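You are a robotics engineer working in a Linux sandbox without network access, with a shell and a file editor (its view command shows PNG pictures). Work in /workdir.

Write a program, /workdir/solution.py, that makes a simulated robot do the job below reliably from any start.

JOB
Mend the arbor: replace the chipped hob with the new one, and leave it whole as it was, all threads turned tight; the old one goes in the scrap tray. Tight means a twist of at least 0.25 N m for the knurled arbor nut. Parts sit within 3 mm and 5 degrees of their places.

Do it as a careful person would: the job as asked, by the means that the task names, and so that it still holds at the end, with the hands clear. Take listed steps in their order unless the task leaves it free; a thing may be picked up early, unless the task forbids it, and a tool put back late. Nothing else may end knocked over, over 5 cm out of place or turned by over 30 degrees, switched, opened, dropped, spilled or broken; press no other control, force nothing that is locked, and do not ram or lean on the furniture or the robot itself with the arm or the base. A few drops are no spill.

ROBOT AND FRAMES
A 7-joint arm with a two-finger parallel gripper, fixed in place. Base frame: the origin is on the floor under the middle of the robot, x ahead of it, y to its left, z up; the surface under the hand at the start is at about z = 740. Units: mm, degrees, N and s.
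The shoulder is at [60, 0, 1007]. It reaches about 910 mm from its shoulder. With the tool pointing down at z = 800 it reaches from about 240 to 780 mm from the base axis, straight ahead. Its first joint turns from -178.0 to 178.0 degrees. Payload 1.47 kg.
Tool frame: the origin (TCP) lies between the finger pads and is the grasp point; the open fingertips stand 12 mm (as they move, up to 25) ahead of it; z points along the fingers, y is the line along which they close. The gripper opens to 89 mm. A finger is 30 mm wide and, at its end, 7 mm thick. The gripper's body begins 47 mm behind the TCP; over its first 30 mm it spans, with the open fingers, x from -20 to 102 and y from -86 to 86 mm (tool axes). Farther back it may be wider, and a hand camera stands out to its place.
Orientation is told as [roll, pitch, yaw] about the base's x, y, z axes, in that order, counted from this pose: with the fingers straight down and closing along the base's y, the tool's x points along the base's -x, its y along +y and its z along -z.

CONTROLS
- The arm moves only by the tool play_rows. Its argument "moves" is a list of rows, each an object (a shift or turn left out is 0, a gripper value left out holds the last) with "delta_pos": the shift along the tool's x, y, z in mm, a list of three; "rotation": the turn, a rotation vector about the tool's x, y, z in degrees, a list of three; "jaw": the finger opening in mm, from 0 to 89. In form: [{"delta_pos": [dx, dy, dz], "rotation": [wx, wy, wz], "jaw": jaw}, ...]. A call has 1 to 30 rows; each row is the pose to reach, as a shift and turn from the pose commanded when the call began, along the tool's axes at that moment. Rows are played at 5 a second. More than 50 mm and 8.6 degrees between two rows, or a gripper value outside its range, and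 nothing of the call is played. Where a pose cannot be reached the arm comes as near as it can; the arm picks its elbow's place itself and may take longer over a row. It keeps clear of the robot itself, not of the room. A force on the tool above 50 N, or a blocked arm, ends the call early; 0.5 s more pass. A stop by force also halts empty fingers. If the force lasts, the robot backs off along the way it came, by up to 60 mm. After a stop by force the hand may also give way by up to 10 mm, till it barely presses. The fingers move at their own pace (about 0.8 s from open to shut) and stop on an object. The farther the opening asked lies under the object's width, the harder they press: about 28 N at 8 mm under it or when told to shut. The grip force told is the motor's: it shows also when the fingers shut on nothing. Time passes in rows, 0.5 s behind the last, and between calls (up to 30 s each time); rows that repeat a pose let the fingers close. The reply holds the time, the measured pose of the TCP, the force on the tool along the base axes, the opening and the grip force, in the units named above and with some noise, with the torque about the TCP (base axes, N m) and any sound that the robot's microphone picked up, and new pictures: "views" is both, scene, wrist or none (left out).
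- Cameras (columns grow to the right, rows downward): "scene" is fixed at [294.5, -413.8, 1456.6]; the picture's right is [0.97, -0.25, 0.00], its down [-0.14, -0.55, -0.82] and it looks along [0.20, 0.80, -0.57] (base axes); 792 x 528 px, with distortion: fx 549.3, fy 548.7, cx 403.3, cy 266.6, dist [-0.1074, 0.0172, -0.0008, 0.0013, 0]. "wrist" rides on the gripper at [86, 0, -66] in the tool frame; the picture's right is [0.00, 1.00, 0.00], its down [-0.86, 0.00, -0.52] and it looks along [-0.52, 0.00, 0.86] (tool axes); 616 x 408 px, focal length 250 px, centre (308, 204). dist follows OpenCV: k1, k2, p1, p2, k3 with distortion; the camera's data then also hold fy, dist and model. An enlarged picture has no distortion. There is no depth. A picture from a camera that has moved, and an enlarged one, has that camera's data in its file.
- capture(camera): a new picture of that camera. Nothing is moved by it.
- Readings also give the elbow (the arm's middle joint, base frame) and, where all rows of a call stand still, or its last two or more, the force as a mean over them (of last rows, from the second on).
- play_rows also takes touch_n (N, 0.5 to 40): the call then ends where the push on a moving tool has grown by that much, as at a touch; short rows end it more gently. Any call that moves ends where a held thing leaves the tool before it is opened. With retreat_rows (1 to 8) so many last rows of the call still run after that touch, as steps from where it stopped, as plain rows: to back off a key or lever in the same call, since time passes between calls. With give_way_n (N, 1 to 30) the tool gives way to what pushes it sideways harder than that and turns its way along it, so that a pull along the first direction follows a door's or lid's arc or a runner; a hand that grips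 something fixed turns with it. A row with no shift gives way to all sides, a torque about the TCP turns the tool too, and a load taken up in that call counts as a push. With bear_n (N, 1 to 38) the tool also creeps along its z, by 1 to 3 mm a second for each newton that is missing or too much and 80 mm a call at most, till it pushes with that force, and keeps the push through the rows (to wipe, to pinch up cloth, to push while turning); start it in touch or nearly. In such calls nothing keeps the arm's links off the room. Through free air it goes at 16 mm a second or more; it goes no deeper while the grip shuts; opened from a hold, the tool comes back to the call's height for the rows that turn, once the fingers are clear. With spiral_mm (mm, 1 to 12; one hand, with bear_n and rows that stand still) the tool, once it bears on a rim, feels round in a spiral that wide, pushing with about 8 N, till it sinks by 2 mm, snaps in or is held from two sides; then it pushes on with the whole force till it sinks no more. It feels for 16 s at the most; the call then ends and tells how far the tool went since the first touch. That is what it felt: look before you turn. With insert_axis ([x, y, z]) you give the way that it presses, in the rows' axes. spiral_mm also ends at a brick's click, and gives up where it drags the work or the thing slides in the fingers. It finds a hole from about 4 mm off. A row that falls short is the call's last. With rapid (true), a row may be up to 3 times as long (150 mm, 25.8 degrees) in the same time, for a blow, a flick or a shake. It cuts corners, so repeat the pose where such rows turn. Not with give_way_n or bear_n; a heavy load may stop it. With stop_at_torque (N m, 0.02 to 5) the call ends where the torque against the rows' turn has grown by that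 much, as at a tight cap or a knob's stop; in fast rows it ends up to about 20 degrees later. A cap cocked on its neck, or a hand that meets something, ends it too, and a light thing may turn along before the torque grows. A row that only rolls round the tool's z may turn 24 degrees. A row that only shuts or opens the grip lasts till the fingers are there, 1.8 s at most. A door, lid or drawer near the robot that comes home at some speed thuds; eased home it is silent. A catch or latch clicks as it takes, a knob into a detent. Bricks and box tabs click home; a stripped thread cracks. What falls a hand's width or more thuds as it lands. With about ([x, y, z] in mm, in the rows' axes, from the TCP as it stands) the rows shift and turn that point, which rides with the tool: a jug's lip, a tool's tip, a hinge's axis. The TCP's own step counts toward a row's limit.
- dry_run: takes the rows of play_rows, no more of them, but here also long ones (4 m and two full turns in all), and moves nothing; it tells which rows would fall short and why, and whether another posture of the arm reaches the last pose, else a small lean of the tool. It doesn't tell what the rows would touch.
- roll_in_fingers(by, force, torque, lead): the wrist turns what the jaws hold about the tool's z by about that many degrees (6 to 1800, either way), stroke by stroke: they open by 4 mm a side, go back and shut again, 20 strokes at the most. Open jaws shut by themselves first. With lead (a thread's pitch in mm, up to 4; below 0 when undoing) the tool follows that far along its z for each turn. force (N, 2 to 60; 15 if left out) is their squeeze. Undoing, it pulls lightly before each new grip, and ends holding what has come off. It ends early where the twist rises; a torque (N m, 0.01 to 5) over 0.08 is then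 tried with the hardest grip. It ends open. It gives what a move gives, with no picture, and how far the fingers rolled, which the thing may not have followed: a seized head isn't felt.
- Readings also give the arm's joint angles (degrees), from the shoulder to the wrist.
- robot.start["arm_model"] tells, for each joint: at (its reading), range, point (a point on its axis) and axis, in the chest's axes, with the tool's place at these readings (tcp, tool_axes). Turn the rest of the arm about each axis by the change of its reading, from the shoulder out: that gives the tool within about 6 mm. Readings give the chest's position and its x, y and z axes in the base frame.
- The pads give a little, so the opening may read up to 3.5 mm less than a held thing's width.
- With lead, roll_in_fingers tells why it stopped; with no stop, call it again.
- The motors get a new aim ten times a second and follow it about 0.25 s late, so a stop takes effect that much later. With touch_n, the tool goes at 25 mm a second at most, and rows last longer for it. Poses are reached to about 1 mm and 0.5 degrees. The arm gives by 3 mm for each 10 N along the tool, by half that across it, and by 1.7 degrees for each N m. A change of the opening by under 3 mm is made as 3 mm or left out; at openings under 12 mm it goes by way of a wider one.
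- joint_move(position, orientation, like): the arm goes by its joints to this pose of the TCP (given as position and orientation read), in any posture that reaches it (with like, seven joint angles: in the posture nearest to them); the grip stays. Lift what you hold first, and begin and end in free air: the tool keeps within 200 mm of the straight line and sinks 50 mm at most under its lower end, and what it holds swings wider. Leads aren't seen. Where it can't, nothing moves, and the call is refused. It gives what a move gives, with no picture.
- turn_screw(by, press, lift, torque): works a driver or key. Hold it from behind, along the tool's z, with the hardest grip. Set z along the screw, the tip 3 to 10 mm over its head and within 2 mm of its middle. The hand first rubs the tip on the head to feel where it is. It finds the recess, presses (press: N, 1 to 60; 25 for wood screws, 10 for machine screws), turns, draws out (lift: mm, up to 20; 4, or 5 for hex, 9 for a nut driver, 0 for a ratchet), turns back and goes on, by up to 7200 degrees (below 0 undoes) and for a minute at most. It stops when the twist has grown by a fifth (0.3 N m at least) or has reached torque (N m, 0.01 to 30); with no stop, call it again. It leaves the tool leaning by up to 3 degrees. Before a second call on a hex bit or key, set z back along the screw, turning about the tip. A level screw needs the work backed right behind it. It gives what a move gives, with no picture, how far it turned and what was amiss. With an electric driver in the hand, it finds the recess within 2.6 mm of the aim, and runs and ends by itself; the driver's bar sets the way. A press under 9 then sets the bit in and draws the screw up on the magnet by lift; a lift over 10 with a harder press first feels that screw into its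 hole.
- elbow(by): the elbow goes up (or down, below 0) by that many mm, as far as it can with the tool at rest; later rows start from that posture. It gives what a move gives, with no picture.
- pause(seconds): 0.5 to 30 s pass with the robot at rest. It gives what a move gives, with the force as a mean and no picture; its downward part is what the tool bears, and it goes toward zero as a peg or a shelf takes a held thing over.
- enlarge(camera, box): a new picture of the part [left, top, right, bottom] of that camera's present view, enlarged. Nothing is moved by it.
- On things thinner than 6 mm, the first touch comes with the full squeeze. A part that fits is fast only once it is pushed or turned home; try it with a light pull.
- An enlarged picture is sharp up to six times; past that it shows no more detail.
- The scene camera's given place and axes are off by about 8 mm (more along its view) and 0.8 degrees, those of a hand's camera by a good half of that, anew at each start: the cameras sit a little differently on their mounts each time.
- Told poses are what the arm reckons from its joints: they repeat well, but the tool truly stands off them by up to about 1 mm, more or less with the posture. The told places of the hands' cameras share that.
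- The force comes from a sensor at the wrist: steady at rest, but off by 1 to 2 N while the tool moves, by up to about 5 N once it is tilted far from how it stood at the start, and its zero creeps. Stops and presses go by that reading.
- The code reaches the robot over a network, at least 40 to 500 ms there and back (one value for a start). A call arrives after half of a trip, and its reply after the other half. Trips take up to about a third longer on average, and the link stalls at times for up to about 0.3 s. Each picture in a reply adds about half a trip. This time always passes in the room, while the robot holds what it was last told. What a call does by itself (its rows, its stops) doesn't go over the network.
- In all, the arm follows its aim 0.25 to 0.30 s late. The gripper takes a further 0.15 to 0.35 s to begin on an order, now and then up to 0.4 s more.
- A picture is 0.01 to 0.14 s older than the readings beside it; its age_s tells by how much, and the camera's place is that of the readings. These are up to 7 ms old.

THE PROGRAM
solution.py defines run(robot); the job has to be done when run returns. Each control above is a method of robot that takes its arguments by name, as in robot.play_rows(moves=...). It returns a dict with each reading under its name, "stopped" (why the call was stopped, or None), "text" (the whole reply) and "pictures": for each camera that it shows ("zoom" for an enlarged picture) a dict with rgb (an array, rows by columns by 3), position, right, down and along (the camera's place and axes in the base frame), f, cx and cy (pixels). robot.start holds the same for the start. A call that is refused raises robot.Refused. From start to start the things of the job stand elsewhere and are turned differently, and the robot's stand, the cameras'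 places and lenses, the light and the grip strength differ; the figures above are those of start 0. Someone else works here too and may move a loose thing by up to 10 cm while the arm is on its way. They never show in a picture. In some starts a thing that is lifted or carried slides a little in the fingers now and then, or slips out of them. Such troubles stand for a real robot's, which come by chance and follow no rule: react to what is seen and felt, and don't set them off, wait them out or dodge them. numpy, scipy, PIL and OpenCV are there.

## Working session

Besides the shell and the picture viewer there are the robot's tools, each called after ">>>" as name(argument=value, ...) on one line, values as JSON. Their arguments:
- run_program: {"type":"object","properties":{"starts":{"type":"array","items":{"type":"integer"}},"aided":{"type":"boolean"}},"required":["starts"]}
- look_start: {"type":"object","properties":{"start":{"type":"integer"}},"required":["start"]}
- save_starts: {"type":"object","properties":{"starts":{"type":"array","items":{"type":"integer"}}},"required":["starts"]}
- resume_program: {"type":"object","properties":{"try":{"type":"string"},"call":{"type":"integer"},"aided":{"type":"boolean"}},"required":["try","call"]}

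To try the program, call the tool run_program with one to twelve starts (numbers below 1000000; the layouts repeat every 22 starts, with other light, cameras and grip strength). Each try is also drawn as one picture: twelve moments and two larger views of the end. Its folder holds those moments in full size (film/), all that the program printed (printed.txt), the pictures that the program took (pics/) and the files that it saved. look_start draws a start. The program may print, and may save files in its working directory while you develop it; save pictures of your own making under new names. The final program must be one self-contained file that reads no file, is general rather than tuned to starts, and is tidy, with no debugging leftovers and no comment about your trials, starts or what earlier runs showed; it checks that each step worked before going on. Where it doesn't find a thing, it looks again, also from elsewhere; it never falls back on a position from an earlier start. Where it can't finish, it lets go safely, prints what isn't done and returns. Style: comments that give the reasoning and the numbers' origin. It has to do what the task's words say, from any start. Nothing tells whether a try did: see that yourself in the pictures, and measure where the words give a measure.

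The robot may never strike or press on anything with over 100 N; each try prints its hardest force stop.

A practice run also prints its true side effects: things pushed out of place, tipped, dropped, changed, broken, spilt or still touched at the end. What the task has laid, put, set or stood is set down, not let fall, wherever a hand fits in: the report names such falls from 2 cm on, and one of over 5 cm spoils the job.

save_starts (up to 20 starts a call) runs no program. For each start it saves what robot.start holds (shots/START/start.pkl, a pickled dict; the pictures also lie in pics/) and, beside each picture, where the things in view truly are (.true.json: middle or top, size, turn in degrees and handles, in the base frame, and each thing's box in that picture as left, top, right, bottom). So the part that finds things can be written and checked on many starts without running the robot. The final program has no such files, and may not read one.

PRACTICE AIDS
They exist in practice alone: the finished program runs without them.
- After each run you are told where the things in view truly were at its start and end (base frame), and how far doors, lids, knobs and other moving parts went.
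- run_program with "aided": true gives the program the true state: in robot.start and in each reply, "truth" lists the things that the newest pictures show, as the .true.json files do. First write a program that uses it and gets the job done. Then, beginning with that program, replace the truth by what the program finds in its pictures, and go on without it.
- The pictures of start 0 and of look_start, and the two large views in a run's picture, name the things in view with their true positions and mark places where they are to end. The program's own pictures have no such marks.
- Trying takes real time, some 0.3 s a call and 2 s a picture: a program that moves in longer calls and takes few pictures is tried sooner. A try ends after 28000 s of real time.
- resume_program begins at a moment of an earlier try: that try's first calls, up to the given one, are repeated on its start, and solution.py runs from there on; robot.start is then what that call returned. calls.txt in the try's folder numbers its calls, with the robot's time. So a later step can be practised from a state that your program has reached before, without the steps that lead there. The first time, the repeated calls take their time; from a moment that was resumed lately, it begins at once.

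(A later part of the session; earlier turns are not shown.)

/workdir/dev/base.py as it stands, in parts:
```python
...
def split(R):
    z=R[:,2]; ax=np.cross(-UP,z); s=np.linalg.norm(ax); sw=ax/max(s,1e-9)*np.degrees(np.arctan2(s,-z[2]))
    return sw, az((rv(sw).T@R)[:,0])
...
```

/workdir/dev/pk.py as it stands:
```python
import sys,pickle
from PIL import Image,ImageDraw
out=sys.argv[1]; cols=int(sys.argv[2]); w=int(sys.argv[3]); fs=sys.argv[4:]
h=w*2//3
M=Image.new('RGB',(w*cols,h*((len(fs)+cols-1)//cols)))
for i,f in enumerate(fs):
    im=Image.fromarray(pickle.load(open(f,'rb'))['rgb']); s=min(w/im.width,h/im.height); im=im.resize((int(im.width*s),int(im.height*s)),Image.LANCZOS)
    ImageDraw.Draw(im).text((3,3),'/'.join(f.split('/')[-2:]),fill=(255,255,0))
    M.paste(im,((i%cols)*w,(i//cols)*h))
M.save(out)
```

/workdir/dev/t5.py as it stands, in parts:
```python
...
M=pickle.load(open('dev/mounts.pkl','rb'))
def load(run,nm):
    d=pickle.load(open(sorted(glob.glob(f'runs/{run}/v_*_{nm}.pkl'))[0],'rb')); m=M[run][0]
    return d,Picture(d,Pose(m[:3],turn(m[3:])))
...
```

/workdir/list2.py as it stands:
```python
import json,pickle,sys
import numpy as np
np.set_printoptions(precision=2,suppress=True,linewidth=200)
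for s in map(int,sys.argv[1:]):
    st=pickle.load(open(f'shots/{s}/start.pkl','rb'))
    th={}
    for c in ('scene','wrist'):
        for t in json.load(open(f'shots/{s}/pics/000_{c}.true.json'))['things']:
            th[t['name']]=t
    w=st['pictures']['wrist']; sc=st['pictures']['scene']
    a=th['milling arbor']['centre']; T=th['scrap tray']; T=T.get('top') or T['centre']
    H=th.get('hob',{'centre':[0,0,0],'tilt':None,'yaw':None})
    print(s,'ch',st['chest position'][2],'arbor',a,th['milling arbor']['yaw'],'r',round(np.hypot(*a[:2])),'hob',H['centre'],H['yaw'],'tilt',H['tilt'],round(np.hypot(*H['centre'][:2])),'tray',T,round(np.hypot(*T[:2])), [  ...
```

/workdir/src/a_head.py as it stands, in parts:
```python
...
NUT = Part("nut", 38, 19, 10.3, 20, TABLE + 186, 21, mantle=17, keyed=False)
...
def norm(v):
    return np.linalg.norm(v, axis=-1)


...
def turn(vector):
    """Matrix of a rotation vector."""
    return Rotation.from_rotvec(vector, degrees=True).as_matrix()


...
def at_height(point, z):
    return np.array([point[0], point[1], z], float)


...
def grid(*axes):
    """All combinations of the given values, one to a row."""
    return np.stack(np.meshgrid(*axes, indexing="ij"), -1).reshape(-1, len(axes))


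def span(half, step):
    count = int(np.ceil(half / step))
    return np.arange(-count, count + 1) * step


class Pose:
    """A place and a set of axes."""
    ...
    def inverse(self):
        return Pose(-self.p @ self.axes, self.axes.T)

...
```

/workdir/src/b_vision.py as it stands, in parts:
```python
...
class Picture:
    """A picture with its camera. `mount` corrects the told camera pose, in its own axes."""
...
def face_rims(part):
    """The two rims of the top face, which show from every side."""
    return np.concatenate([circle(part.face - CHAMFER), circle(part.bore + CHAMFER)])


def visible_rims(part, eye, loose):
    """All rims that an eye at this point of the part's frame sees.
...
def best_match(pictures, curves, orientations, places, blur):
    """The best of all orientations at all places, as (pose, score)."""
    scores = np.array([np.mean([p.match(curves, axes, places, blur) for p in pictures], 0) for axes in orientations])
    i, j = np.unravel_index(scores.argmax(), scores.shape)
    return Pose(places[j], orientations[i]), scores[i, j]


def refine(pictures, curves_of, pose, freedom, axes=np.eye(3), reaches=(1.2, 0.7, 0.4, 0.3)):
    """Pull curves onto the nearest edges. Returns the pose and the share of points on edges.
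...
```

```bash
cd /workdir && cut -c1-190 runs/008_start1/printed.txt | tail -n 110
```

```text
lift p[629.7 -45.3 975. ] c[-0.5 -0.5  0. ] o[0.1, 0.1, -104.7] F[-0.2 -0.1 -3.2] T[0.02, -0.04, -0.01] 53.1/28.0 t209.6 
over p[ 444.  -207.9  791.2] c[ 0.  -0.1 -0.8] o[0.1, 0.1, 115.4] F[ 0.1  0.2 -3.7] T[-0.03, 0.0, -0.01] 53.1/27.7 t216.0 
set p[ 443.9 -207.5  775.7] c[0. 0. 0.] o[0.1, 0.0, 115.4] F[-0.3  0.  -2.4] T[0.02, -0.03, 0.0] 53.1/28.1 t218.0 stopped in row 7: touch
      T hob ([443.0, -206.0, 760.0], -173.0, 0)
[-37.4, 30.7, 10.1, 161.8, 4.0, -60.2, -5.8]
grip new p[ 439.  -204.4  773.4] c[ 0.6  0.2 -0.1] o[0.0, 47.8, 151.2] F[ 0.1 -0.2  0.2] T[0.04, -0.02, 0.03] 53.1/27.8 t226.7 
lift p[ 438.5 -204.3  984.8] c[0.8 0.  0.1] o[0.0, 47.8, 151.1] F[-0.2  0.4 -3.6] T[-0.01, 0.02, -0.02] 53.1/27.7 t228.5 
INSERT hob err [1.4 0.1 0. ] dang 2.9
hover hob p[ 614.8 -234.8  977.3] c[-0.1  0.7 -0.3] o[-0.2, 48.0, 155.7] F[ 0.1 -0.2 -3.9] T[0.03, 0.03, 0.01] 53.1/27.8 t232.3 
      T hob ([619.0, -236.0, 964.0], -168.0, 0)
down p[ 614.1 -235.4  968.3] c[0. 0. 0.] o[-0.2, 48.0, 155.6] F[-0.3 -0.3 -4.1] T[0.04, -0.01, 0.02] 53.1/28.1 t234.2 stopped in row 4: touch
   bottom 935.0
press p[ 614.7 -234.6  965.4] c[-0.6 -0.8 -0.1] o[-0.2, 47.9, 155.6] F[ 0.   0.3 -4. ] T[0.0, 0.02, -0.02] 53.1/27.8 t235.3 
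down p[ 614.  -234.1  955. ] c[0. 0. 0.] o[-0.2, 47.8, 155.7] F[-1.8  0.7 -3.7] T[0.05, 0.08, 0.0] 53.1/27.7 t236.7 stopped in row 4: touch
   bottom 921.7
press p[ 614.  -234.3  953. ] c[ 0.   0.2 -1. ] o[-0.2, 47.8, 155.7] F[-3.2  1.3 -3.2] T[0.08, 0.19, -0.01] 53.1/27.5 t237.8 
down p[ 614.  -234.2  952.8] c[0. 0. 0.] o[-0.1, 48.0, 155.7] F[-1.9  0.3 -3.7] T[0.06, 0.04, 0.04] 53.1/27.3 t238.8 stopped in row 2: touch
   bottom 919.5
press p[ 613.3 -234.   949.3] c[ 0.7 -0.2  0.5] o[-0.2, 47.8, 155.7] F[-4.   1.6 -2.3] T[0.06, 0.13, 0.0] 53.1/27.6 t239.9 
down p[ 613.5 -233.8  947.6] c[0. 0. 0.] o[-0.2, 47.9, 155.7] F[-1.5  0.7 -5.4] T[0.01, -0.01, 0.05] 53.1/27.4 t241.1 stopped in row 3: touch
   bottom 914.3
press p[ 613.4 -233.8  947.4] c[ 0.1  0.  -2.8] o[-0.2, 48.0, 155.7] F[-4.6  2.2 -0.9] T[0.05, 0.13, -0.03] 53.1/27.6 t242.2 
yield p[ 613.4 -233.8  947.2] c[-1.1  0.6 -2.6] o[-0.2, 48.1, 155.7] F[-2.   0.7 -0.7] T[0.04, 0.02, 0.01] 53.1/27.7 t243.2 
wig-1.0 p[ 613.5 -233.9  947.1] c[-1.1  0.8 -2.5] o[-0.2, 48.1, 154.6] F[-1.6  0.4  0.3] T[0.02, 0.0, 0.0] 53.1/27.6 t244.1 
wig-2.0 p[ 613.5 -233.7  946.8] c[-1.1  0.7 -2.2] o[0.1, 48.3, 154.2] F[-1.2  0.6  0.7] T[-0.03, -0.01, -0.04] 53.1/27.7 t245.0 
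wig-3.0 p[ 613.2 -233.7  946.1] c[-0.7  0.7 -1.5] o[0.1, 48.3, 153.2] F[-0.9  0.3  0.5] T[-0.02, -0.03, -0.03] 53.1/27.8 t245.9 
down p[ 613.4 -233.4  944.8] c[0. 0. 0.] o[0.1, 48.1, 153.2] F[ 0.7 -0.7 -4.1] T[0.01, 0.05, -0.02] 53.1/27.4 t246.9 stopped in row 2: touch
   bottom 911.5
press p[ 613.1 -233.4  942.5] c[ 0.3  0.  -0.7] o[0.1, 48.2, 153.2] F[-1.   0.4 -4.1] T[0.0, 0.02, -0.02] 53.1/27.6 t248.0 
down p[ 613.5 -233.7  850.9] c[0. 0. 0.] o[0.1, 48.2, 153.2] F[-0.8  0.2 -3.4] T[0.05, 0.04, 0.01] 53.1/27.6 t252.8 stopped in row 19: touch
   bottom 817.6
open p[ 613.5 -233.7  850.9] c[0. 0. 0.] o[0.1, 48.2, 153.2] F[-0.6  0.3 -0.8] T[0.01, 0.01, -0.01] 72.9/0.1 t254.2 
      T hob ([618.0, -236.0, 838.0], -171.0, 0)
      T long spacing ring ([434.0, -21.0, 751.0], -170.0, 0)
grip long spacing ring p[433.9 -21.6 775.5] c[-0.1  0.4 -0. ] o[0.1, 0.1, 156.9] F[0.  0.2 0.6] T[-0.03, 0.02, -0.02] 35.7/26.0 t264.2 
lift p[434.2 -21.4 981.4] c[-0.3  0.1  0.1] o[-0.1, -0.1, 157.0] F[ 0.4  0.2 -0.7] T[-0.03, 0.06, -0.01] 35.7/26.0 t265.9 
INSERT long spacing ring err [-0.6 -2.7  0. ] dang 5.3
hover long spacing ring p[ 616.2 -239.3  979.6] c[ 0.2  0.9 -0.1] o[-0.1, 0.2, 161.1] F[-0.2  0.2 -0.4] T[-0.02, -0.02, -0.01] 35.7/26.5 t269.7 
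      T long spacing ring ([616.0, -239.0, 955.0], -166.0, 0)
down p[ 617.6 -236.5  958.5] c[0. 0. 0.] o[-0.3, 0.2, 161.4] F[ 2.8  2.3 -1.6] T[0.09, -0.1, -0.02] 35.7/25.8 t272.0 stopped in row 6: touch
   bottom 923.0
press p[ 617.9 -236.8  957.8] c[-0.3  0.3 -2.3] o[-0.3, -0.2, 161.5] F[2.1 4.2 0.8] T[0.07, -0.08, -0.02] 35.7/26.2 t273.1 
yield p[ 618.1 -236.7  957.2] c[ 0.1  1.2 -1.7] o[-0.2, -0.2, 161.5] F[1.7 3.  0.4] T[0.08, -0.07, -0.02] 35.7/26.2 t274.2 
wig-1.0 p[ 618.  -236.7  956.8] c[ 0.2  1.2 -1.3] o[-0.2, -0.2, 160.5] F[1.5 3.1 0.5] T[0.02, -0.07, -0.01] 35.7/26.0 t275.1 
wig-2.0 p[ 618.2 -236.7  956.8] c[-0.   1.2 -1.3] o[0.0, -0.2, 159.6] F[ 2.1  3.  -0.4] T[0.08, -0.05, -0.01] 35.7/26.9 t275.9 
wig-3.0 p[ 618.1 -236.9  956.4] c[ 0.1  1.3 -0.9] o[-0.2, -0.1, 158.7] F[2.1 3.  0. ] T[0.09, -0.05, -0.01] 35.7/25.9 t276.8 
down p[ 618.1 -236.4  948.2] c[0. 0. 0.] o[-0.4, 0.0, 158.7] F[ 3.1  2.4 -2.4] T[0.02, -0.02, -0.07] 35.7/26.2 t278.2 stopped in row 4: touch
   bottom 912.7
press p[ 618.1 -236.4  948.2] c[ 0.  0. -3.] o[-0.1, 0.0, 158.2] F[1.8 3.5 1.3] T[0.04, -0.01, -0.05] 35.7/26.0 t279.3 
yield p[ 618.2 -236.3  947.7] c[ 0.4  0.7 -2.5] o[-0.1, -0.1, 158.2] F[1.4 2.8 1.1] T[0.0, 0.02, -0.04] 35.7/25.8 t280.3 
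wig-1.0 p[ 618.2 -236.4  946.2] c[ 0.4  0.8 -1. ] o[-0.3, -0.1, 157.4] F[ 1.8  2.2 -0.3] T[0.04, -0.03, -0.01] 35.7/26.3 t281.2 
down p[ 617.9 -236.2  932.6] c[0. 0. 0.] o[-0.3, 0.1, 157.3] F[ 2.2  2.1 -2.4] T[0.01, -0.09, -0.07] 35.7/26.5 t282.8 stopped in row 5: touch
   bottom 897.1
press p[ 618.  -236.1  932.5] c[-0.1 -0.1 -2.9] o[0.0, 0.1, 157.3] F[1.3 2.4 0.1] T[0.04, -0.04, -0.05] 35.7/26.6 t283.9 
yield p[ 618.1 -236.1  931.2] c[ 0.2  0.5 -1.6] o[0.1, 0.0, 157.2] F[ 0.4  1.2 -0.2] T[0.01, -0.05, -0.02] 35.7/26.4 t284.9 
down p[ 617.9 -236.2  893.3] c[0. 0. 0.] o[0.1, 0.1, 157.2] F[0.2 1.8 0.6] T[-0.01, -0.03, -0.03] 35.7/25.8 t287.7 stopped in row 9: touch
   bottom 857.8
open p[ 617.7 -236.6  893.5] c[ 0.2  0.4 -0.2] o[0.1, 0.1, 157.2] F[-0.1  0.6  0.5] T[-0.01, -0.03, -0.01] 56.1/0.1 t289.0 
      T long spacing ring ([617.0, -236.0, 869.0], -169.0, 0)
      T running bush ([369.0, -284.0, 755.0], -171.0, 0)
grip running bush p[ 368.4 -284.3  769.4] c[ 0.7  0.5 -0.3] o[0.0, -0.2, 157.2] F[-0.4  0.7  0.7] T[-0.01, 0.0, -0.02] 47.7/25.4 t297.4 
lift p[ 368.4 -284.3  974.5] c[0.5 0.3 0.4] o[0.0, -0.3, 157.2] F[ 0.  -0.1 -3.1] T[0.02, 0.01, -0.02] 47.7/26.2 t299.2 
INSERT running bush err [-1.3 -0.6  0. ] dang -0.8
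hover running bush p[ 616.  -236.5  972.4] c[-0.4 -0.   0.2] o[0.0, 0.0, 156.0] F[-0.3  0.4 -3.4] T[-0.06, -0.03, -0.01] 47.7/26.0 t302.9 
      T running bush ([616.0, -236.0, 958.0], -172.0, 0)
down p[ 617.  -235.8  944. ] c[0. 0. 0.] o[-0.1, 0.1, 156.0] F[ 2.2  1.2 -3.2] T[-0.01, -0.05, -0.01] 47.7/26.5 t305.5 stopped in row 8: touch
   bottom 915.0
press p[ 616.8 -235.7  942.8] c[ 0.2 -0.1 -1.8] o[-0.1, 0.3, 156.0] F[ 3.5  0.9 -2.2] T[-0.04, -0.08, -0.01] 47.7/25.8 t306.6 
yield p[ 617.  -235.9  941.8] c[ 1.   0.2 -0.8] o[-0.1, 0.1, 156.0] F[ 2.3  1.3 -3. ] T[0.0, -0.05, 0.0] 47.7/26.4 t307.7 
wig1.0 p[ 617.  -236.   941.7] c[ 0.9  0.3 -0.7] o[-0.2, 0.1, 157.1] F[ 2.2  1.8 -2.5] T[0.0, -0.02, -0.02] 47.7/26.2 t308.6 
down p[ 616.9 -236.   909.5] c[0. 0. 0.] o[-0.1, 0.1, 157.0] F[ 0.2  1.6 -2.1] T[-0.05, -0.08, 0.0] 47.7/26.0 t311.1 stopped in row 8: touch
   bottom 880.5
open p[ 616.4 -237.   909.4] c[0.5 1.  0.1] o[-0.1, 0.1, 157.0] F[-0.1  0.7 -0.2] T[-0.05, 0.0, -0.01] 67.6/0.1 t312.4 
      T running bush ([618.0, -236.0, 895.0], -171.0, 0)
      T medium spacing ring ([444.0, -420.0, 748.0], -171.0, 0)
grip medium spacing ring p[ 443.7 -419.3  766.9] c[ 0.5 -0.5 -0.6] o[-0.1, -0.1, 157.0] F[-0.   0.2  0.3] T[0.0, 0.0, -0.01] 35.7/26.6 t321.2 
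lift p[ 443.9 -419.8  973.3] c[ 0.2  0.  -0.6] o[-0.1, -0.1, 156.9] F[-0.3  0.2 -0.3] T[-0.02, -0.04, -0.01] 35.7/26.7 t323.0 
INSERT medium spacing ring err [ 0.7 -0.3  0. ] dang -2.2
hover medium spacing ring p[ 617.7 -236.1  970.9] c[ 0.1 -0.4 -0. ] o[0.1, -0.3, 154.6] F[-0.1  0.  -0.9] T[0.0, -0.01, -0.01] 35.7/26.3 t326.7 
      T medium spacing ring ([618.0, -236.0, 952.0], -173.0, 0)
down p[ 617.8 -236.3  936.7] c[0. 0. 0.] o[0.1, -0.3, 154.6] F[-0.3  0.5  0.7] T[-0.04, -0.03, -0.01] 35.7/26.6 t329.6 stopped in row 8: touch
   bottom 910.2
open p[ 617.8 -236.3  936.7] c[0. 0. 0.] o[0.1, -0.3, 154.6] F[-0.2  0.3  0.5] T[-0.05, 0.0, -0.01] 56.1/0.0 t331.1 
      T medium spacing ring ([618.0, -236.0, 918.0], -173.0, 0)
      T knurled arbor nut ([443.0, -100.0, 750.0], -107.0, 0)
grip knurled arbor nut p[442.7 -99.7 765.5] c[ 0.2 -0.2  0.3] o[-0.2, 0.0, 157.0] F[0.  0.4 0.2] T[-0.05, 0.04, -0.01] 37.6/25.4 t338.6 
lift p[443.  -99.8 971.5] c[-0.  -0.1  0.4] o[-0.2, -0.1, 157.0] F[-0.5  0.3 -1. ] T[-0.03, -0.07, -0.01] 37.6/25.4 t340.3 
nut down p[ 617.8 -236.4  958.9] c[0. 0. 0.] o[0.0, 0.1, -37.9] F[-0.3 -0.2  0.6] T[-0.05, 0.0, -0.03] 37.6/25.6 t347.2 stopped in row 7: touch
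      T knurled arbor nut ([618.0, -236.0, 943.0], 58.0, 0)
press p[ 617.8 -236.4  958.9] c[ 0.   0.  -1.5] o[0.0, 0.0, -37.9] F[ 2.3 -1.1  1. ] T[-0.05, 0.03, -0.01] 37.6/25.4 t348.5 
do up p[ 617.7 -236.1  957.5] c[ 0.1 -0.3 -1.4] o[-0.1, -0.1, 2.3] F[ 0.5 -0.4  2.8] T[-0.02, 0.05, 0.01] 37.6/25.7 t352.0 
do up p[ 617.3 -235.9  955. ] c[ 0.5 -0.5 -0.3] o[-0.1, -0.1, 2.2] F[0.  0.3 0.1] T[-0.01, 0.04, -0.01] 36.3/27.4 t361.3 
do up p[ 617.1 -236.2  954. ] c[ 0.7 -0.2 -0.6] o[0.0, -0.1, 2.3] F[-1.2 -0.9  2.4] T[-0.01, 0.03, 0.0] 37.6/25.5 t370.5 
do up p[ 617.7 -236.   952.1] c[ 0.1 -0.4 -0. ] o[-0.1, -0.2, 2.4] F[-0.3  0.4  0.2] T[0.04, -0.04, 0.03] 37.6/25.0 t379.0 
do up p[ 617.1 -236.   950.7] c[ 0.7 -0.4  0. ] o[-0.1, 0.0, 2.4] F[-0.4  0.2  0.7] T[-0.18, -0.14, -0.04] 36.8/22.8 t387.8 
do up p[ 617.4 -236.1  950.3] c[0. 0. 0.] o[0.0, 0.1, 120.9] F[0.1 1.2 0.4] T[-0.01, 0.04, -0.39] 36.8/22.5 t395.5 stopped in row 11: the torque grew by the amount asked; the commanded pose 
   | joint angles: [-31.3, 27.7, 11.0, 82.9, -5.5, 69.8, 39.5] ; joints allow a turn about the tool's z of: [140.0, -230.0] ; stopped in row 11: the torque grew by the amount asked; the comm
      T knurled arbor nut ([618.0, -236.0, 936.0], 45.0, 0)
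back p[ 617.4 -235.9  950.3] c[ 0.  -0.2  0. ] o[0.1, 0.2, -178.9] F[1.5 0.  0.4] T[-0.14, -0.02, -0.09] 36.8/22.2 t398.6 
tight p[ 617.5 -235.9  950.3] c[-0.1 -0.2  0. ] o[0.0, 0.2, 178.9] F[ 0.2 -0.2  0.2] T[0.04, 0.05, 0.43] 36.3/22.3 t399.7 
tight p[ 617.5 -236.   950.3] c[-0.1 -0.1  0. ] o[0.0, 0.2, 176.2] F[0.8 0.1 0.3] T[0.0, -0.11, 0.41] 36.3/27.5 t400.8 
tight p[ 617.5 -236.   950.3] c[-0.1 -0.1  0. ] o[0.0, 0.2, 173.2] F[ 0.1 -0.5  0. ] T[0.06, 0.02, 0.56] 36.8/27.7 t401.9 
open p[ 617.5 -236.   950.4] c[-0.1 -0.1 -0.1] o[0.0, 0.2, 172.1] F[0.2 0.1 0.2] T[-0.06, 0.05, -0.01] 56.1/0.2 t403.1 
      T knurled arbor nut ([618.0, -236.0, 936.0], 39.0, 0)
      T milling arbor ([618.0, -236.0, 838.0], -81.0, 0)
grip p[ 617.6 -236.   950.4] c[-0.2 -0.1 -0.1] o[0.0, 0.2, 172.1] F[0.3 0.4 0.5] T[0.03, 0.14, 0.08] 36.8/22.8 t405.0 
loosen p[ 617.6 -236.   950.4] c[-0.2 -0.1 -0.1] o[0.0, 0.2, 172.5] F[0.6 0.7 0.5] T[-0.06, 0.06, -0.37] 36.8/22.8 t405.9 
loosen p[ 617.6 -236.   950.4] c[-0.2 -0.1 -0.1] o[0.0, 0.2, 173.4] F[0.5 0.5 0.3] T[-0.01, 0.04, -0.43] 36.8/22.4 t406.8 
loosen p[ 617.6 -236.   950.4] c[-0.2 -0.1 -0.1] o[0.0, 0.2, 174.1] F[0.1 0.9 0.2] T[-0.09, 0.03, -0.47] 36.8/22.6 t407.7 
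      T knurled arbor nut ([618.0, -236.0, 936.0], 39.0, 0)
```

View /workdir/start0/pics/000_scene.png

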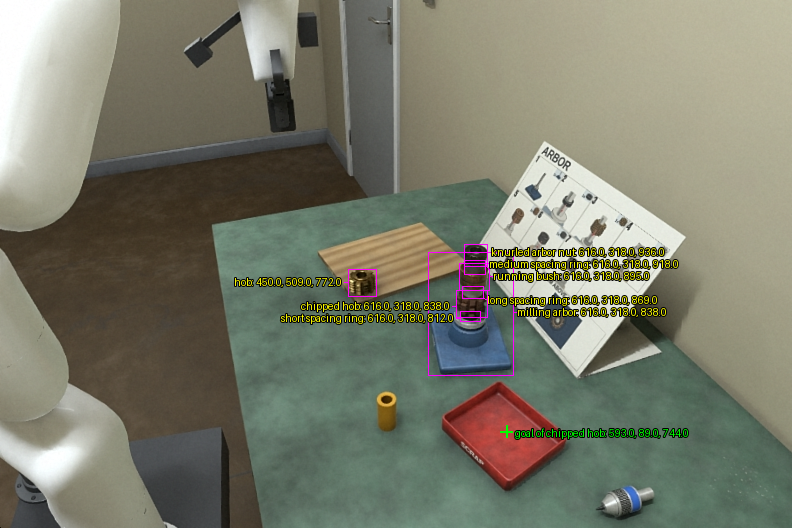

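View /workdir/start0/pics/000_wrist.png

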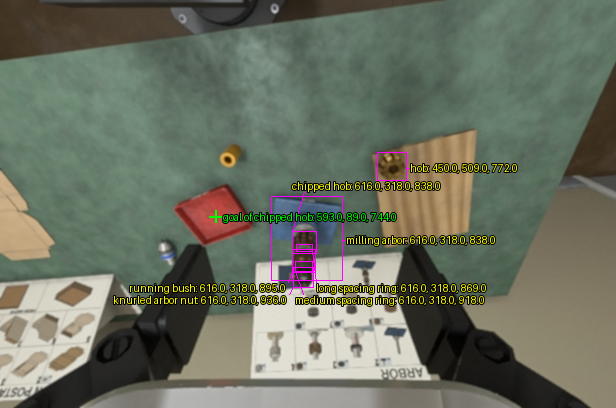

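```bash
cd /workdir && cat dev/t5.py dev/t6.py dev/t8.py; ls runs/008_start1; python3 list2.py $(seq 0 21) | cut -c1-150
```

```text
import pickle,glob,time,sys
exec(open('src/a_head.py').read()+open('src/b_vision.py').read())
np.set_printoptions(precision=2,suppress=True,linewidth=200)
M=pickle.load(open('dev/mounts.pkl','rb'))
def load(run,nm):
    d=pickle.load(open(sorted(glob.glob(f'runs/{run}/v_*_{nm}.pkl'))[0],'rb')); m=M[run][0]
    return d,Picture(d,Pose(m[:3],turn(m[3:])))
def tr(d,name):
    for t in d['truth']:
        if t['name']==name and 'centre' in t: return t
N={'knurled':(NUT,'knurled arbor nut'),'medium':(MEDIUM_RING,'medium spacing ring'),'running':(BUSH,'running bush'),'long':(LONG_RING,'long spacing ring'),'hob':(NEW_HOB,'hob')}
if __name__=='__main__':
  for run in M:
    for nm in ['park_knurled','park_medium','park_running','park_long','staged']:
        part,name=N[nm.split('_')[-1] if '_' in nm else 'hob']; d,p=load(run,nm); t=tr(d,name); C=np.array(t['centre'])+UP*part.height/2; t0=time.time()
        pose,s=best_match([p],face_rims(part),[np.eye(3)],C+grid(span(12,.6),span(12,.6),[0]),.5)
        pose,sh=refine([p],lambda e:visible_rims(part,e,True),pose,[2,2,3,.01,.01,.01])
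        k,ks=find_notch([p],KEYWAY,pose)
        print(run,nm,pose.p-C,round(s,2),round(sh,2),'key',round(wrap(azimuth(k.axes[:,0])-t['yaw']),1),round(ks,2),round(time.time()-t0,1))
    key=tr(load(run,'survey')[0],'milling arbor')['yaw']-90
    for nm in ['on_medium','on_running','on_long','on_old','bare']:
        d,p=load(run,nm); C=M[run][1]+[0,0,936]
        pose,s=best_match([p],SHAFT_END,[np.eye(3)],C+grid(span(12,.6),span(12,.6),[0]),.4)
        pose,sh=refine([p],lambda e:SHAFT_END,pose,[2,2,.01,.01,.01,.01]); k,ks=find_notch([p],KEY,pose)
        print(run,nm,pose.p-C,round(s,2),round(sh,2),'key',round(wrap(azimuth(k.axes[:,0])-key),1),round(ks,2))
exec(open('dev/t5.py').read().split("if __name__")[0])
def in_hand(p,part,hand,pose):
    slides=grid(span(9,.7),[0],span(14,.7))@hand.axes.T
    leans=[turn(hand.axes[:,1]*a)@pose.axes for a in span(12,3)]
    curves=visible_rims(part,pose.inverse()@p.camera.p,True)
    q,s=best_match([p],curves,leans,pose.p+slides,.5)
    q,sh=refine([p],lambda e:visible_rims(part,e,True),q,[2,1,2,.3,3,.3],hand.axes)
    return q,s,sh
for run in M:
    for nm in ['held_knurled','held_medium','held_running','held_long','heldv_new','hover_hob','held_old','hover_long','hover_running','hover_medium']:
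        k=nm.split('_')[1]; part,name=N[{'new':'hob','old':'hob'}.get(k,k)]
        if k=='old': name='chipped hob'
        if not glob.glob(f'runs/{run}/v_*_{nm}.pkl'): continue
        d,p=load(run,nm); t=tr(d,name); hand=Pose(d['p'],d['R']); t0=time.time()
        if t is None or d['opening']<30: continue
        hold=part.hold+(1 if nm=='heldv_new' else -1 if k=='old' else 0)
        C=hand@[0,0,5]+UP*(part.height-hold)
        s=0; q,sh=fit_in_fingers(p,part,hand,Pose(C)); kk,ks=find_notch([p],KEYWAY,q)
        print(run,f'{nm:14s}',(q.p-C)@hand.axes,'lean',turn_vector(q.axes)@hand.axes,round(s,2),round(sh,2),'key',round(wrap(azimuth(kk.axes[:,0])-t['yaw']),1),round(ks,2),round(time.time()-t0,1))
import pickle,glob,time,sys,json
exec(''.join(open(f'src/{n}.py').read() for n in ('a_head','b_vision','c_colour')))
np.set_printoptions(precision=0,suppress=True,linewidth=200)
for s in range(40):
    st=pickle.load(open(f'shots/{s}/start.pkl','rb')); th={}
    for c in ('scene','wrist'):
        for t in json.load(open(f'shots/{s}/pics/000_{c}.true.json'))['things']: th[t['name']]=t
    A=np.array(th['milling arbor']['centre'][:2]); H=np.array(th['hob']['centre'][:2]) if 'hob' in th else np.zeros(2); out=[]
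    for c in ('scene','wrist'):
        p=Picture(st['pictures'][c]); b=bench_tint(p); out.append([q[:2]-A for q in arbor_candidates(p,b)])
        if c=='wrist' or 0: out.append([(int(norm(q.centre[:2]-H)),int(q.short),int(q.long)) for q in blobs(p,b,'gold',775) if q.area>400 and q.on_bench>0.1 and norm(q.centre[:2])<850])
    print(s,*out)
calls.txt
film
film.png
pics
printed.txt
solution.py
v_01_survey.pkl
v_02_cal0.pkl
v_03_cal1.pkl
v_04_cal2.pkl
v_05_cal3.pkl
v_06_cal4.pkl
v_07_held_knurled.pkl
v_08_park_knurled.pkl
v_09_on_medium.pkl
v_10_held_medium.pkl
v_11_park_medium.pkl
v_12_on_running.pkl
v_13_held_running.pkl
v_14_park_running.pkl
v_15_on_long.pkl
v_16_held_long.pkl
v_17_park_long.pkl
v_18_on_old.pkl
v_19_held_old.pkl
v_20_tray.pkl
v_21_bare.pkl
v_22_bare2.pkl
v_23_new.pkl
v_24_heldv_new.pkl
v_25_staged.pkl
v_26_hover_hob.pkl
v_27_hover_long.pkl
v_28_hover_running.pkl
v_29_hover_medium.pkl
0 ch 1006.9 arbor [616.0, 318.0, 838.0] -99.0 r 693 hob [450.0, 509.0, 772.0] -128.0 tilt 0 679 tray [593.0, 89.0, 744.0] 600 [('s', 806.0), ('l', 858
1 ch 1007.2 arbor [617.0, -236.0, 838.0] -81.0 r 661 hob [629.0, -46.0, 772.0] -33.0 tilt 0 631 tray [564.0, -451.0, 744.0] 722 [('s', 806.0), ('l', 8
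2 ch 1006.9 arbor [378.0, -574.0, 838.0] -140.0 r 687 hob [308.0, -418.0, 760.0] -166.0 tilt 0 519 tray [241.0, -726.0, 744.0] 765 [('s', 806.0), ('l'
3 ch 1007.2 arbor [479.0, 273.0, 838.0] -57.0 r 551 hob [700.0, 327.0, 760.0] -171.0 tilt 0 773 tray [631.0, 14.0, 744.0] 631 [('s', 806.0), ('l', 858
4 ch 1007.1 arbor [696.0, -94.0, 838.0] -135.0 r 702 hob [650.0, 108.0, 772.0] 87.0 tilt 0 659 tray [664.0, -322.0, 744.0] 738 [('s', 806.0), ('l', 85
5 ch 1007.2 arbor [660.0, -98.0, 838.0] -105.0 r 667 hob [729.0, 100.0, 772.0] 147.0 tilt 0 736 tray [780.0, -340.0, 744.0] 851 [('s', 806.0), ('l', 8
6 ch 1007.1 arbor [533.0, 406.0, 838.0] -21.0 r 670 hob [234.0, 444.0, 760.0] 40.0 tilt 0 502 tray [669.0, 225.0, 744.0] 706 [('s', 806.0), ('l', 858.
7 ch 1007.1 arbor [398.0, 374.0, 838.0] -70.0 r 546 hob [367.0, 600.0, 772.0] 113.0 tilt 0 703 tray [681.0, 363.0, 744.0] 772 [('s', 806.0), ('l', 858
8 ch 1007.0 arbor [631.0, 274.0, 838.0] -79.0 r 688 hob [488.0, 474.0, 772.0] -167.0 tilt 0 680 tray [652.0, 74.0, 744.0] 656 [('s', 806.0), ('l', 858
9 ch 1006.9 arbor [355.0, 372.0, 838.0] -77.0 r 514 hob [379.0, 645.0, 772.0] 86.0 tilt 0 748 tray [624.0, 318.0, 755.0] 700 [('s', 806.0), ('l', 858.
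10 ch 1007.1 arbor [609.0, 66.0, 838.0] -95.0 r 613 hob [654.0, 380.0, 772.0] 118.0 tilt 0 756 tray [702.0, -142.0, 744.0] 716 [('s', 806.0), ('l', 85
11 ch 1006.9 arbor [523.0, 416.0, 838.0] -15.0 r 668 hob [319.0, 552.0, 772.0] 171.0 tilt 0 638 tray [704.0, 289.0, 744.0] 761 [('s', 806.0), ('l', 85
12 ch 1007.0 arbor [541.0, 239.0, 838.0] -105.0 r 591 hob [580.0, 504.0, 772.0] -145.0 tilt 0 768 tray [572.0, 2.0, 744.0] 572 [('s', 806.0), ('l', 85
13 ch 1006.9 arbor [534.0, 43.0, 838.0] -85.0 r 536 hob [482.0, 206.0, 772.0] 76.0 tilt 0 524 tray [616.0, -140.0, 744.0] 632 [('s', 806.0), ('l', 858
14 ch 1006.9 arbor [460.0, 448.0, 838.0] -109.0 r 642 hob [304.0, 589.0, 772.0] -75.0 tilt 0 663 tray [730.0, 358.0, 744.0] 813 [('s', 806.0), ('l', 8
15 ch 1007.0 arbor [401.0, -378.0, 838.0] -178.0 r 551 hob [524.0, -221.0, 767.0] 44.0 tilt 31 569 tray [342.0, -655.0, 744.0] 739 [('s', 806.0), ('l'
16 ch 1007.2 arbor [639.0, 284.0, 838.0] -31.0 r 699 hob [410.0, 363.0, 772.0] -108.0 tilt 0 548 tray [761.0, 75.0, 744.0] 765 [('s', 806.0), ('l', 85
17 ch 1007.1 arbor [567.0, 423.0, 838.0] -71.0 r 707 hob [319.0, 492.0, 763.0] 70.0 tilt 13 586 tray [748.0, 269.0, 744.0] 795 [('s', 806.0), ('l', 85
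18 ch 1007.0 arbor [569.0, 208.0, 838.0] -73.0 r 606 hob [622.0, 393.0, 772.0] -72.0 tilt 0 736 tray [568.0, 0.0, 744.0] 568 [('s', 806.0), ('l', 858.
19 ch 1007.1 arbor [670.0, 122.0, 838.0] -117.0 r 681 hob [441.0, 303.0, 763.0] -42.0 tilt 13 535 tray [648.0, -109.0, 744.0] 657 [('s', 806.0), ('l',
20 ch 1007.1 arbor [565.0, 459.0, 838.0] -39.0 r 728 hob [238.0, 517.0, 772.0] 51.0 tilt 0 569 tray [676.0, 292.0, 744.0] 736 [('s', 806.0), ('l', 858
21 ch 1007.1 arbor [344.0, 451.0, 838.0] -61.0 r 567 hob [177.0, 590.0, 772.0] 69.0 tilt 0 616 tray [595.0, 412.0, 744.0] 724 [('s', 806.0), ('l', 858
```

```bash
cd /workdir && python3 dev/pk.py pics/m1.png 6 300 runs/008_start1/v_*.pkl
```

```text
(no output)
```

View /workdir/pics/m1.png

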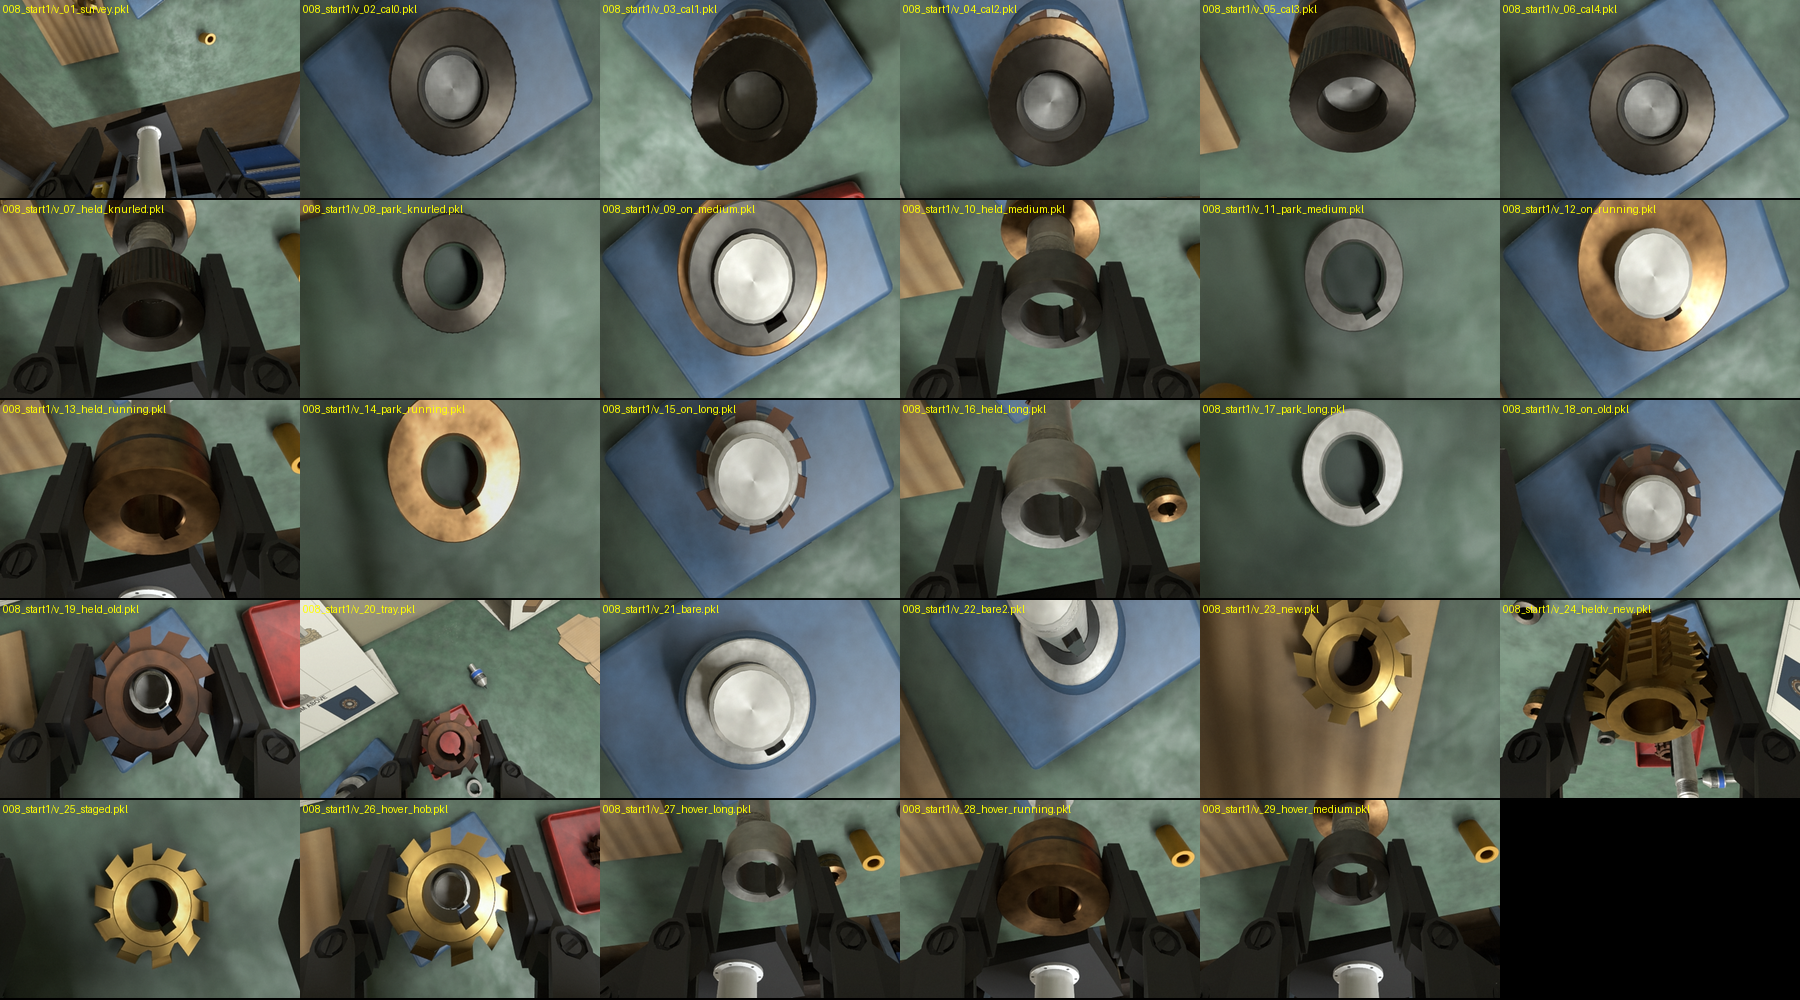

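```bash
cd /workdir && cat > dev/t9.py <<'EOF'
exec(open('dev/t5.py').read().split("if __name__")[0])
for run in M:
    views=[]; out=[]
    top=M[run][1]+[0,0,946]
    for f in sorted(glob.glob(f'runs/{run}/v_*_cal?.pkl')):
        d=pickle.load(open(f,'rb')); p=Picture(d)
        pose,s=best_match([p],face_rims(NUT),[np.eye(3)],top+grid(span(16,.7),span(16,.7),span(9,3)),.5)
        pose,sh=refine([p],lambda e:visible_rims(NUT,e,False),pose,[3,3,6,.01,.01,.01])
        views.append((p.told,p.told.inverse()@pose.p)); out.append((round(float(s),2),round(float(sh),2)))
    def res(x):
        m=Pose(x[:3],turn(x[3:6])); r=[]
        for told,seen in views:
            d=(told@m).inverse()@at_height(x[6:],946)-seen; u=seen/norm(seen); r+=list((d-.75*(d@u)*u)/.3)
        return np.r_[r,x[:3]/5,x[3:6]/.4]
    o=least_squares(res,np.r_[np.zeros(6),top[:2]])
    print(run,out,'\n  ',o.x[:6],M[run][0],o.x[6:]-top[:2],np.abs(o.fun[:15]).max()*.3)
for f in sorted(glob.glob('runs/008_start1/v_*.pkl'))[:12]:
    d=pickle.load(open(f,'rb')); print(f[-20:],d['rgb'].shape,round(d['f']),end='; ')
EOF
python3 dev/t9.py; grep -h -A0 "stopped" runs/008*/printed.txt | sed 's/.*stopped in row [0-9]*: //' | cut -c1-170 | sort | uniq -c | sort -rn | head; grep -n '^\[' runs/008_start*/printed.txt | cut -c1-110
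```

```text
008_start0 [(0.46, 0.5), (0.36, 0.83), (0.43, 0.77), (0.48, 0.8), (0.42, 0.64)] 
   [ 1.49  3.21 -7.84 -0.15  0.06 -0.24] [ 1.38  3.9  -8.37  0.03  0.1  -0.08] [0.11 0.01] 0.3551921325474774
008_start1 [(0.46, 0.94), (0.39, 0.82), (0.36, 0.76), (0.49, 0.89), (0.45, 0.98)] 
   [-0.7  -2.61  0.11 -0.03  0.1  -0.26] [-0.67 -2.28 -0.12  0.02  0.1  -0.28] [ 0.05 -0.02] 0.10299161026331084
008_start2 [(0.4, 0.92), (0.4, 0.68), (0.37, 0.72), (0.41, 0.85), (0.44, 0.99)] 
   [-1.58 -1.58 -1.18 -0.27  0.1   0.02] [-1.54 -1.11 -1.42 -0.17  0.08  0.01] [ 0.03 -0.05] 0.18416742204504713
008_start6 [(0.35, 0.55), (0.43, 0.76), (0.43, 0.91), (0.54, 0.85), (0.51, 1.0)] 
   [-2.94  3.03  4.01  0.15  0.11 -0.36] [-2.98  3.17  3.93  0.15  0.13 -0.27] [ 0.04 -0.01] 0.4688389503502087
008_start8 [(0.38, 0.58), (0.34, 0.87), (0.4, 0.89), (0.45, 0.9), (0.51, 0.92)] 
   [ 1.34 -0.05  2.27 -0.05 -0.05  0.06] [1.22 0.38 2.   0.04 0.01 0.17] [ 0.02 -0.03] 0.5312724620278327
008_start13 [(0.43, 0.93), (0.39, 0.79), (0.43, 0.9), (0.48, 0.85), (0.46, 0.99)] 
   [-0.17  2.49 -1.85 -0.02  0.12 -0.08] [-0.15  2.82 -2.03  0.06  0.11 -0.07] [ 0.02 -0.01] 0.5597375927102075
art1/v_01_survey.pkl (408, 616, 3) 250; start1/v_02_cal0.pkl (408, 616, 3) 811; start1/v_03_cal1.pkl (408, 616, 3) 653; start1/v_04_cal2.pkl (408, 616, 3) 654; start1/v_05_cal3.pkl (408, 616, 3) 832; start1/v_06_cal4.pkl (408, 616, 3) 860; _07_held_knurled.pkl (408, 616, 3) 624; _08_park_knurled.pkl (408, 616, 3) 678; 1/v_09_on_medium.pkl (408, 616, 3) 694; v_10_held_medium.pkl (408, 616, 3) 650; v_11_park_medium.pkl (408, 616, 3) 682; /v_12_on_running.pkl (408, 616, 3) 678;      78 touch
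     78 --
      4 it sank and bears again, or is held from two sides; the commanded pose is now the measured one
      2 the torque grew by the amount asked; the commanded pose is now the measured one
runs/008_start0/printed.txt:4:[33.2, 35.7, -5.3, 69.7, 3.2, 74.7, -1.7]
runs/008_start0/printed.txt:37:[44.3, 13.3, -15.2, 125.1, -3.8, -5.8, 7.8]
runs/008_start0/printed.txt:41:[593.0, 89.0, 755.0] [593.  89. 744.]
runs/008_start0/printed.txt:45:[-5.3, 34.7, 18.0, 143.2, 9.8, -45.3, -14.2]
runs/008_start0/printed.txt:46:[2.6, -5.2, 6.5, 146.5, -3.9, -9.1, 4.1]
runs/008_start0/printed.txt:54:[10.4, 34.0, 26.0, 155.2, 9.3, -55.2, -17.6]
runs/008_start0/printed.txt:84:[('milling arbor', [616.0, 318.0, 838.0], -99.0, 0), ('short spacing ring', [61
runs/008_start1/printed.txt:4:[11.8, 36.2, -48.9, 81.4, 27.4, 74.9, -15.8]
runs/008_start1/printed.txt:33:[10.2, 8.6, -35.7, 132.6, -15.1, -7.9, 19.6]
runs/008_start1/printed.txt:38:[564.0, -451.0, 755.0] [ 564. -451.  744.]
runs/008_start1/printed.txt:41:[-43.6, 45.0, 2.1, 114.3, 1.4, -27.3, -2.6]
runs/008_start1/printed.txt:42:[-42.5, 18.0, 0.8, 116.7, 1.9, -2.8, -2.1]
runs/008_start1/printed.txt:50:[-37.4, 30.7, 10.1, 161.8, 4.0, -60.2, -5.8]
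runs/008_start13/printed.txt:4:[25.6, 2.2, -20.7, 117.2, 0.9, 60.7, -0.8]
runs/008_start13/printed.txt:33:[3.9, -16.1, 0.0, 158.9, -4.3, -10.6, 3.5]
runs/008_start13/printed.txt:37:[616.0, -140.0, 755.0] [ 616. -140.  744.]
runs/008_start13/printed.txt:40:[-8.9, 35.9, -6.7, 136.6, -4.2, -40.4, 6.3]
runs/008_start13/printed.txt:41:[-10.4, 1.0, -5.2, 139.4, -7.2, -8.4, 6.4]
runs/008_start13/printed.txt:49:[-81.9, 54.8, 59.0, 149.9, 26.4, -61.6, -53.1]
runs/008_start13/printed.txt:97:[('milling arbor', [534.0, 43.0, 838.0], -85.0, 0), ('short spacing ring', [53
runs/008_start2/printed.txt:4:[-68.3, 40.7, 12.4, 62.3, -8.3, 77.8, 3.9]
runs/008_start2/printed.txt:33:[-80.3, 16.8, 24.5, 117.0, 46.2, 0.4, -56.1]
runs/008_start2/printed.txt:37:[241.0, -726.0, 755.0] [ 241. -726.  744.]
runs/008_start2/printed.txt:40:[-79.7, 54.1, 9.7, 93.9, 23.6, -17.3, -27.0]
runs/008_start2/printed.txt:41:[-64.2, 31.1, -11.4, 96.4, 25.1, 5.6, -19.2]
runs/008_start2/printed.txt:49:[-80.9, 31.9, 8.8, 153.2, 3.7, -53.2, -6.0]
runs/008_start2/printed.txt:82:[('milling arbor', [379.0, -574.0, 838.0], -140.0, 0), ('short spacing ring', [
runs/008_start6/printed.txt:4:[-103.5, -44.3, 122.9, 74.4, 36.6, 80.3, -19.2]
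runs/008_start6/printed.txt:34:[-92.9, -15.0, 137.4, 127.1, 27.5, -4.9, -11.6]
runs/008_start6/printed.txt:38:[669.0, 225.0, 755.0] [669. 225. 744.]
runs/008_start6/printed.txt:41:[-120.3, -47.5, 141.2, 105.1, 141.5, 16.9, -115.0]
runs/008_start6/printed.txt:42:[-111.7, -21.4, 134.9, 114.6, 74.0, 6.4, -59.2]
runs/008_start6/printed.txt:50:[-112.6, -33.9, 153.9, 158.8, -9.6, -58.9, 16.6]
runs/008_start8/printed.txt:4:[35.7, 34.6, -15.0, 72.5, 9.0, 74.1, -5.0]
runs/008_start8/printed.txt:33:[38.1, 12.2, -16.6, 118.7, -66.4, 6.2, 76.3]
runs/008_start8/printed.txt:37:[652.0, 74.0, 755.0] [652.  74. 744.]
runs/008_start8/printed.txt:40:[24.9, 40.1, -22.4, 131.2, -14.6, -38.8, 22.3]
runs/008_start8/printed.txt:41:[3.6, 5.2, -1.0, 133.4, -25.8, -7.4, 22.6]
runs/008_start8/printed.txt:49:[53.1, 33.0, -20.3, 153.7, -7.7, -53.4, 14.0]
runs/008_start8/printed.txt:78:[('milling arbor', [631.0, 273.0, 838.0], -79.0, 0), ('short spacing ring', [63
```

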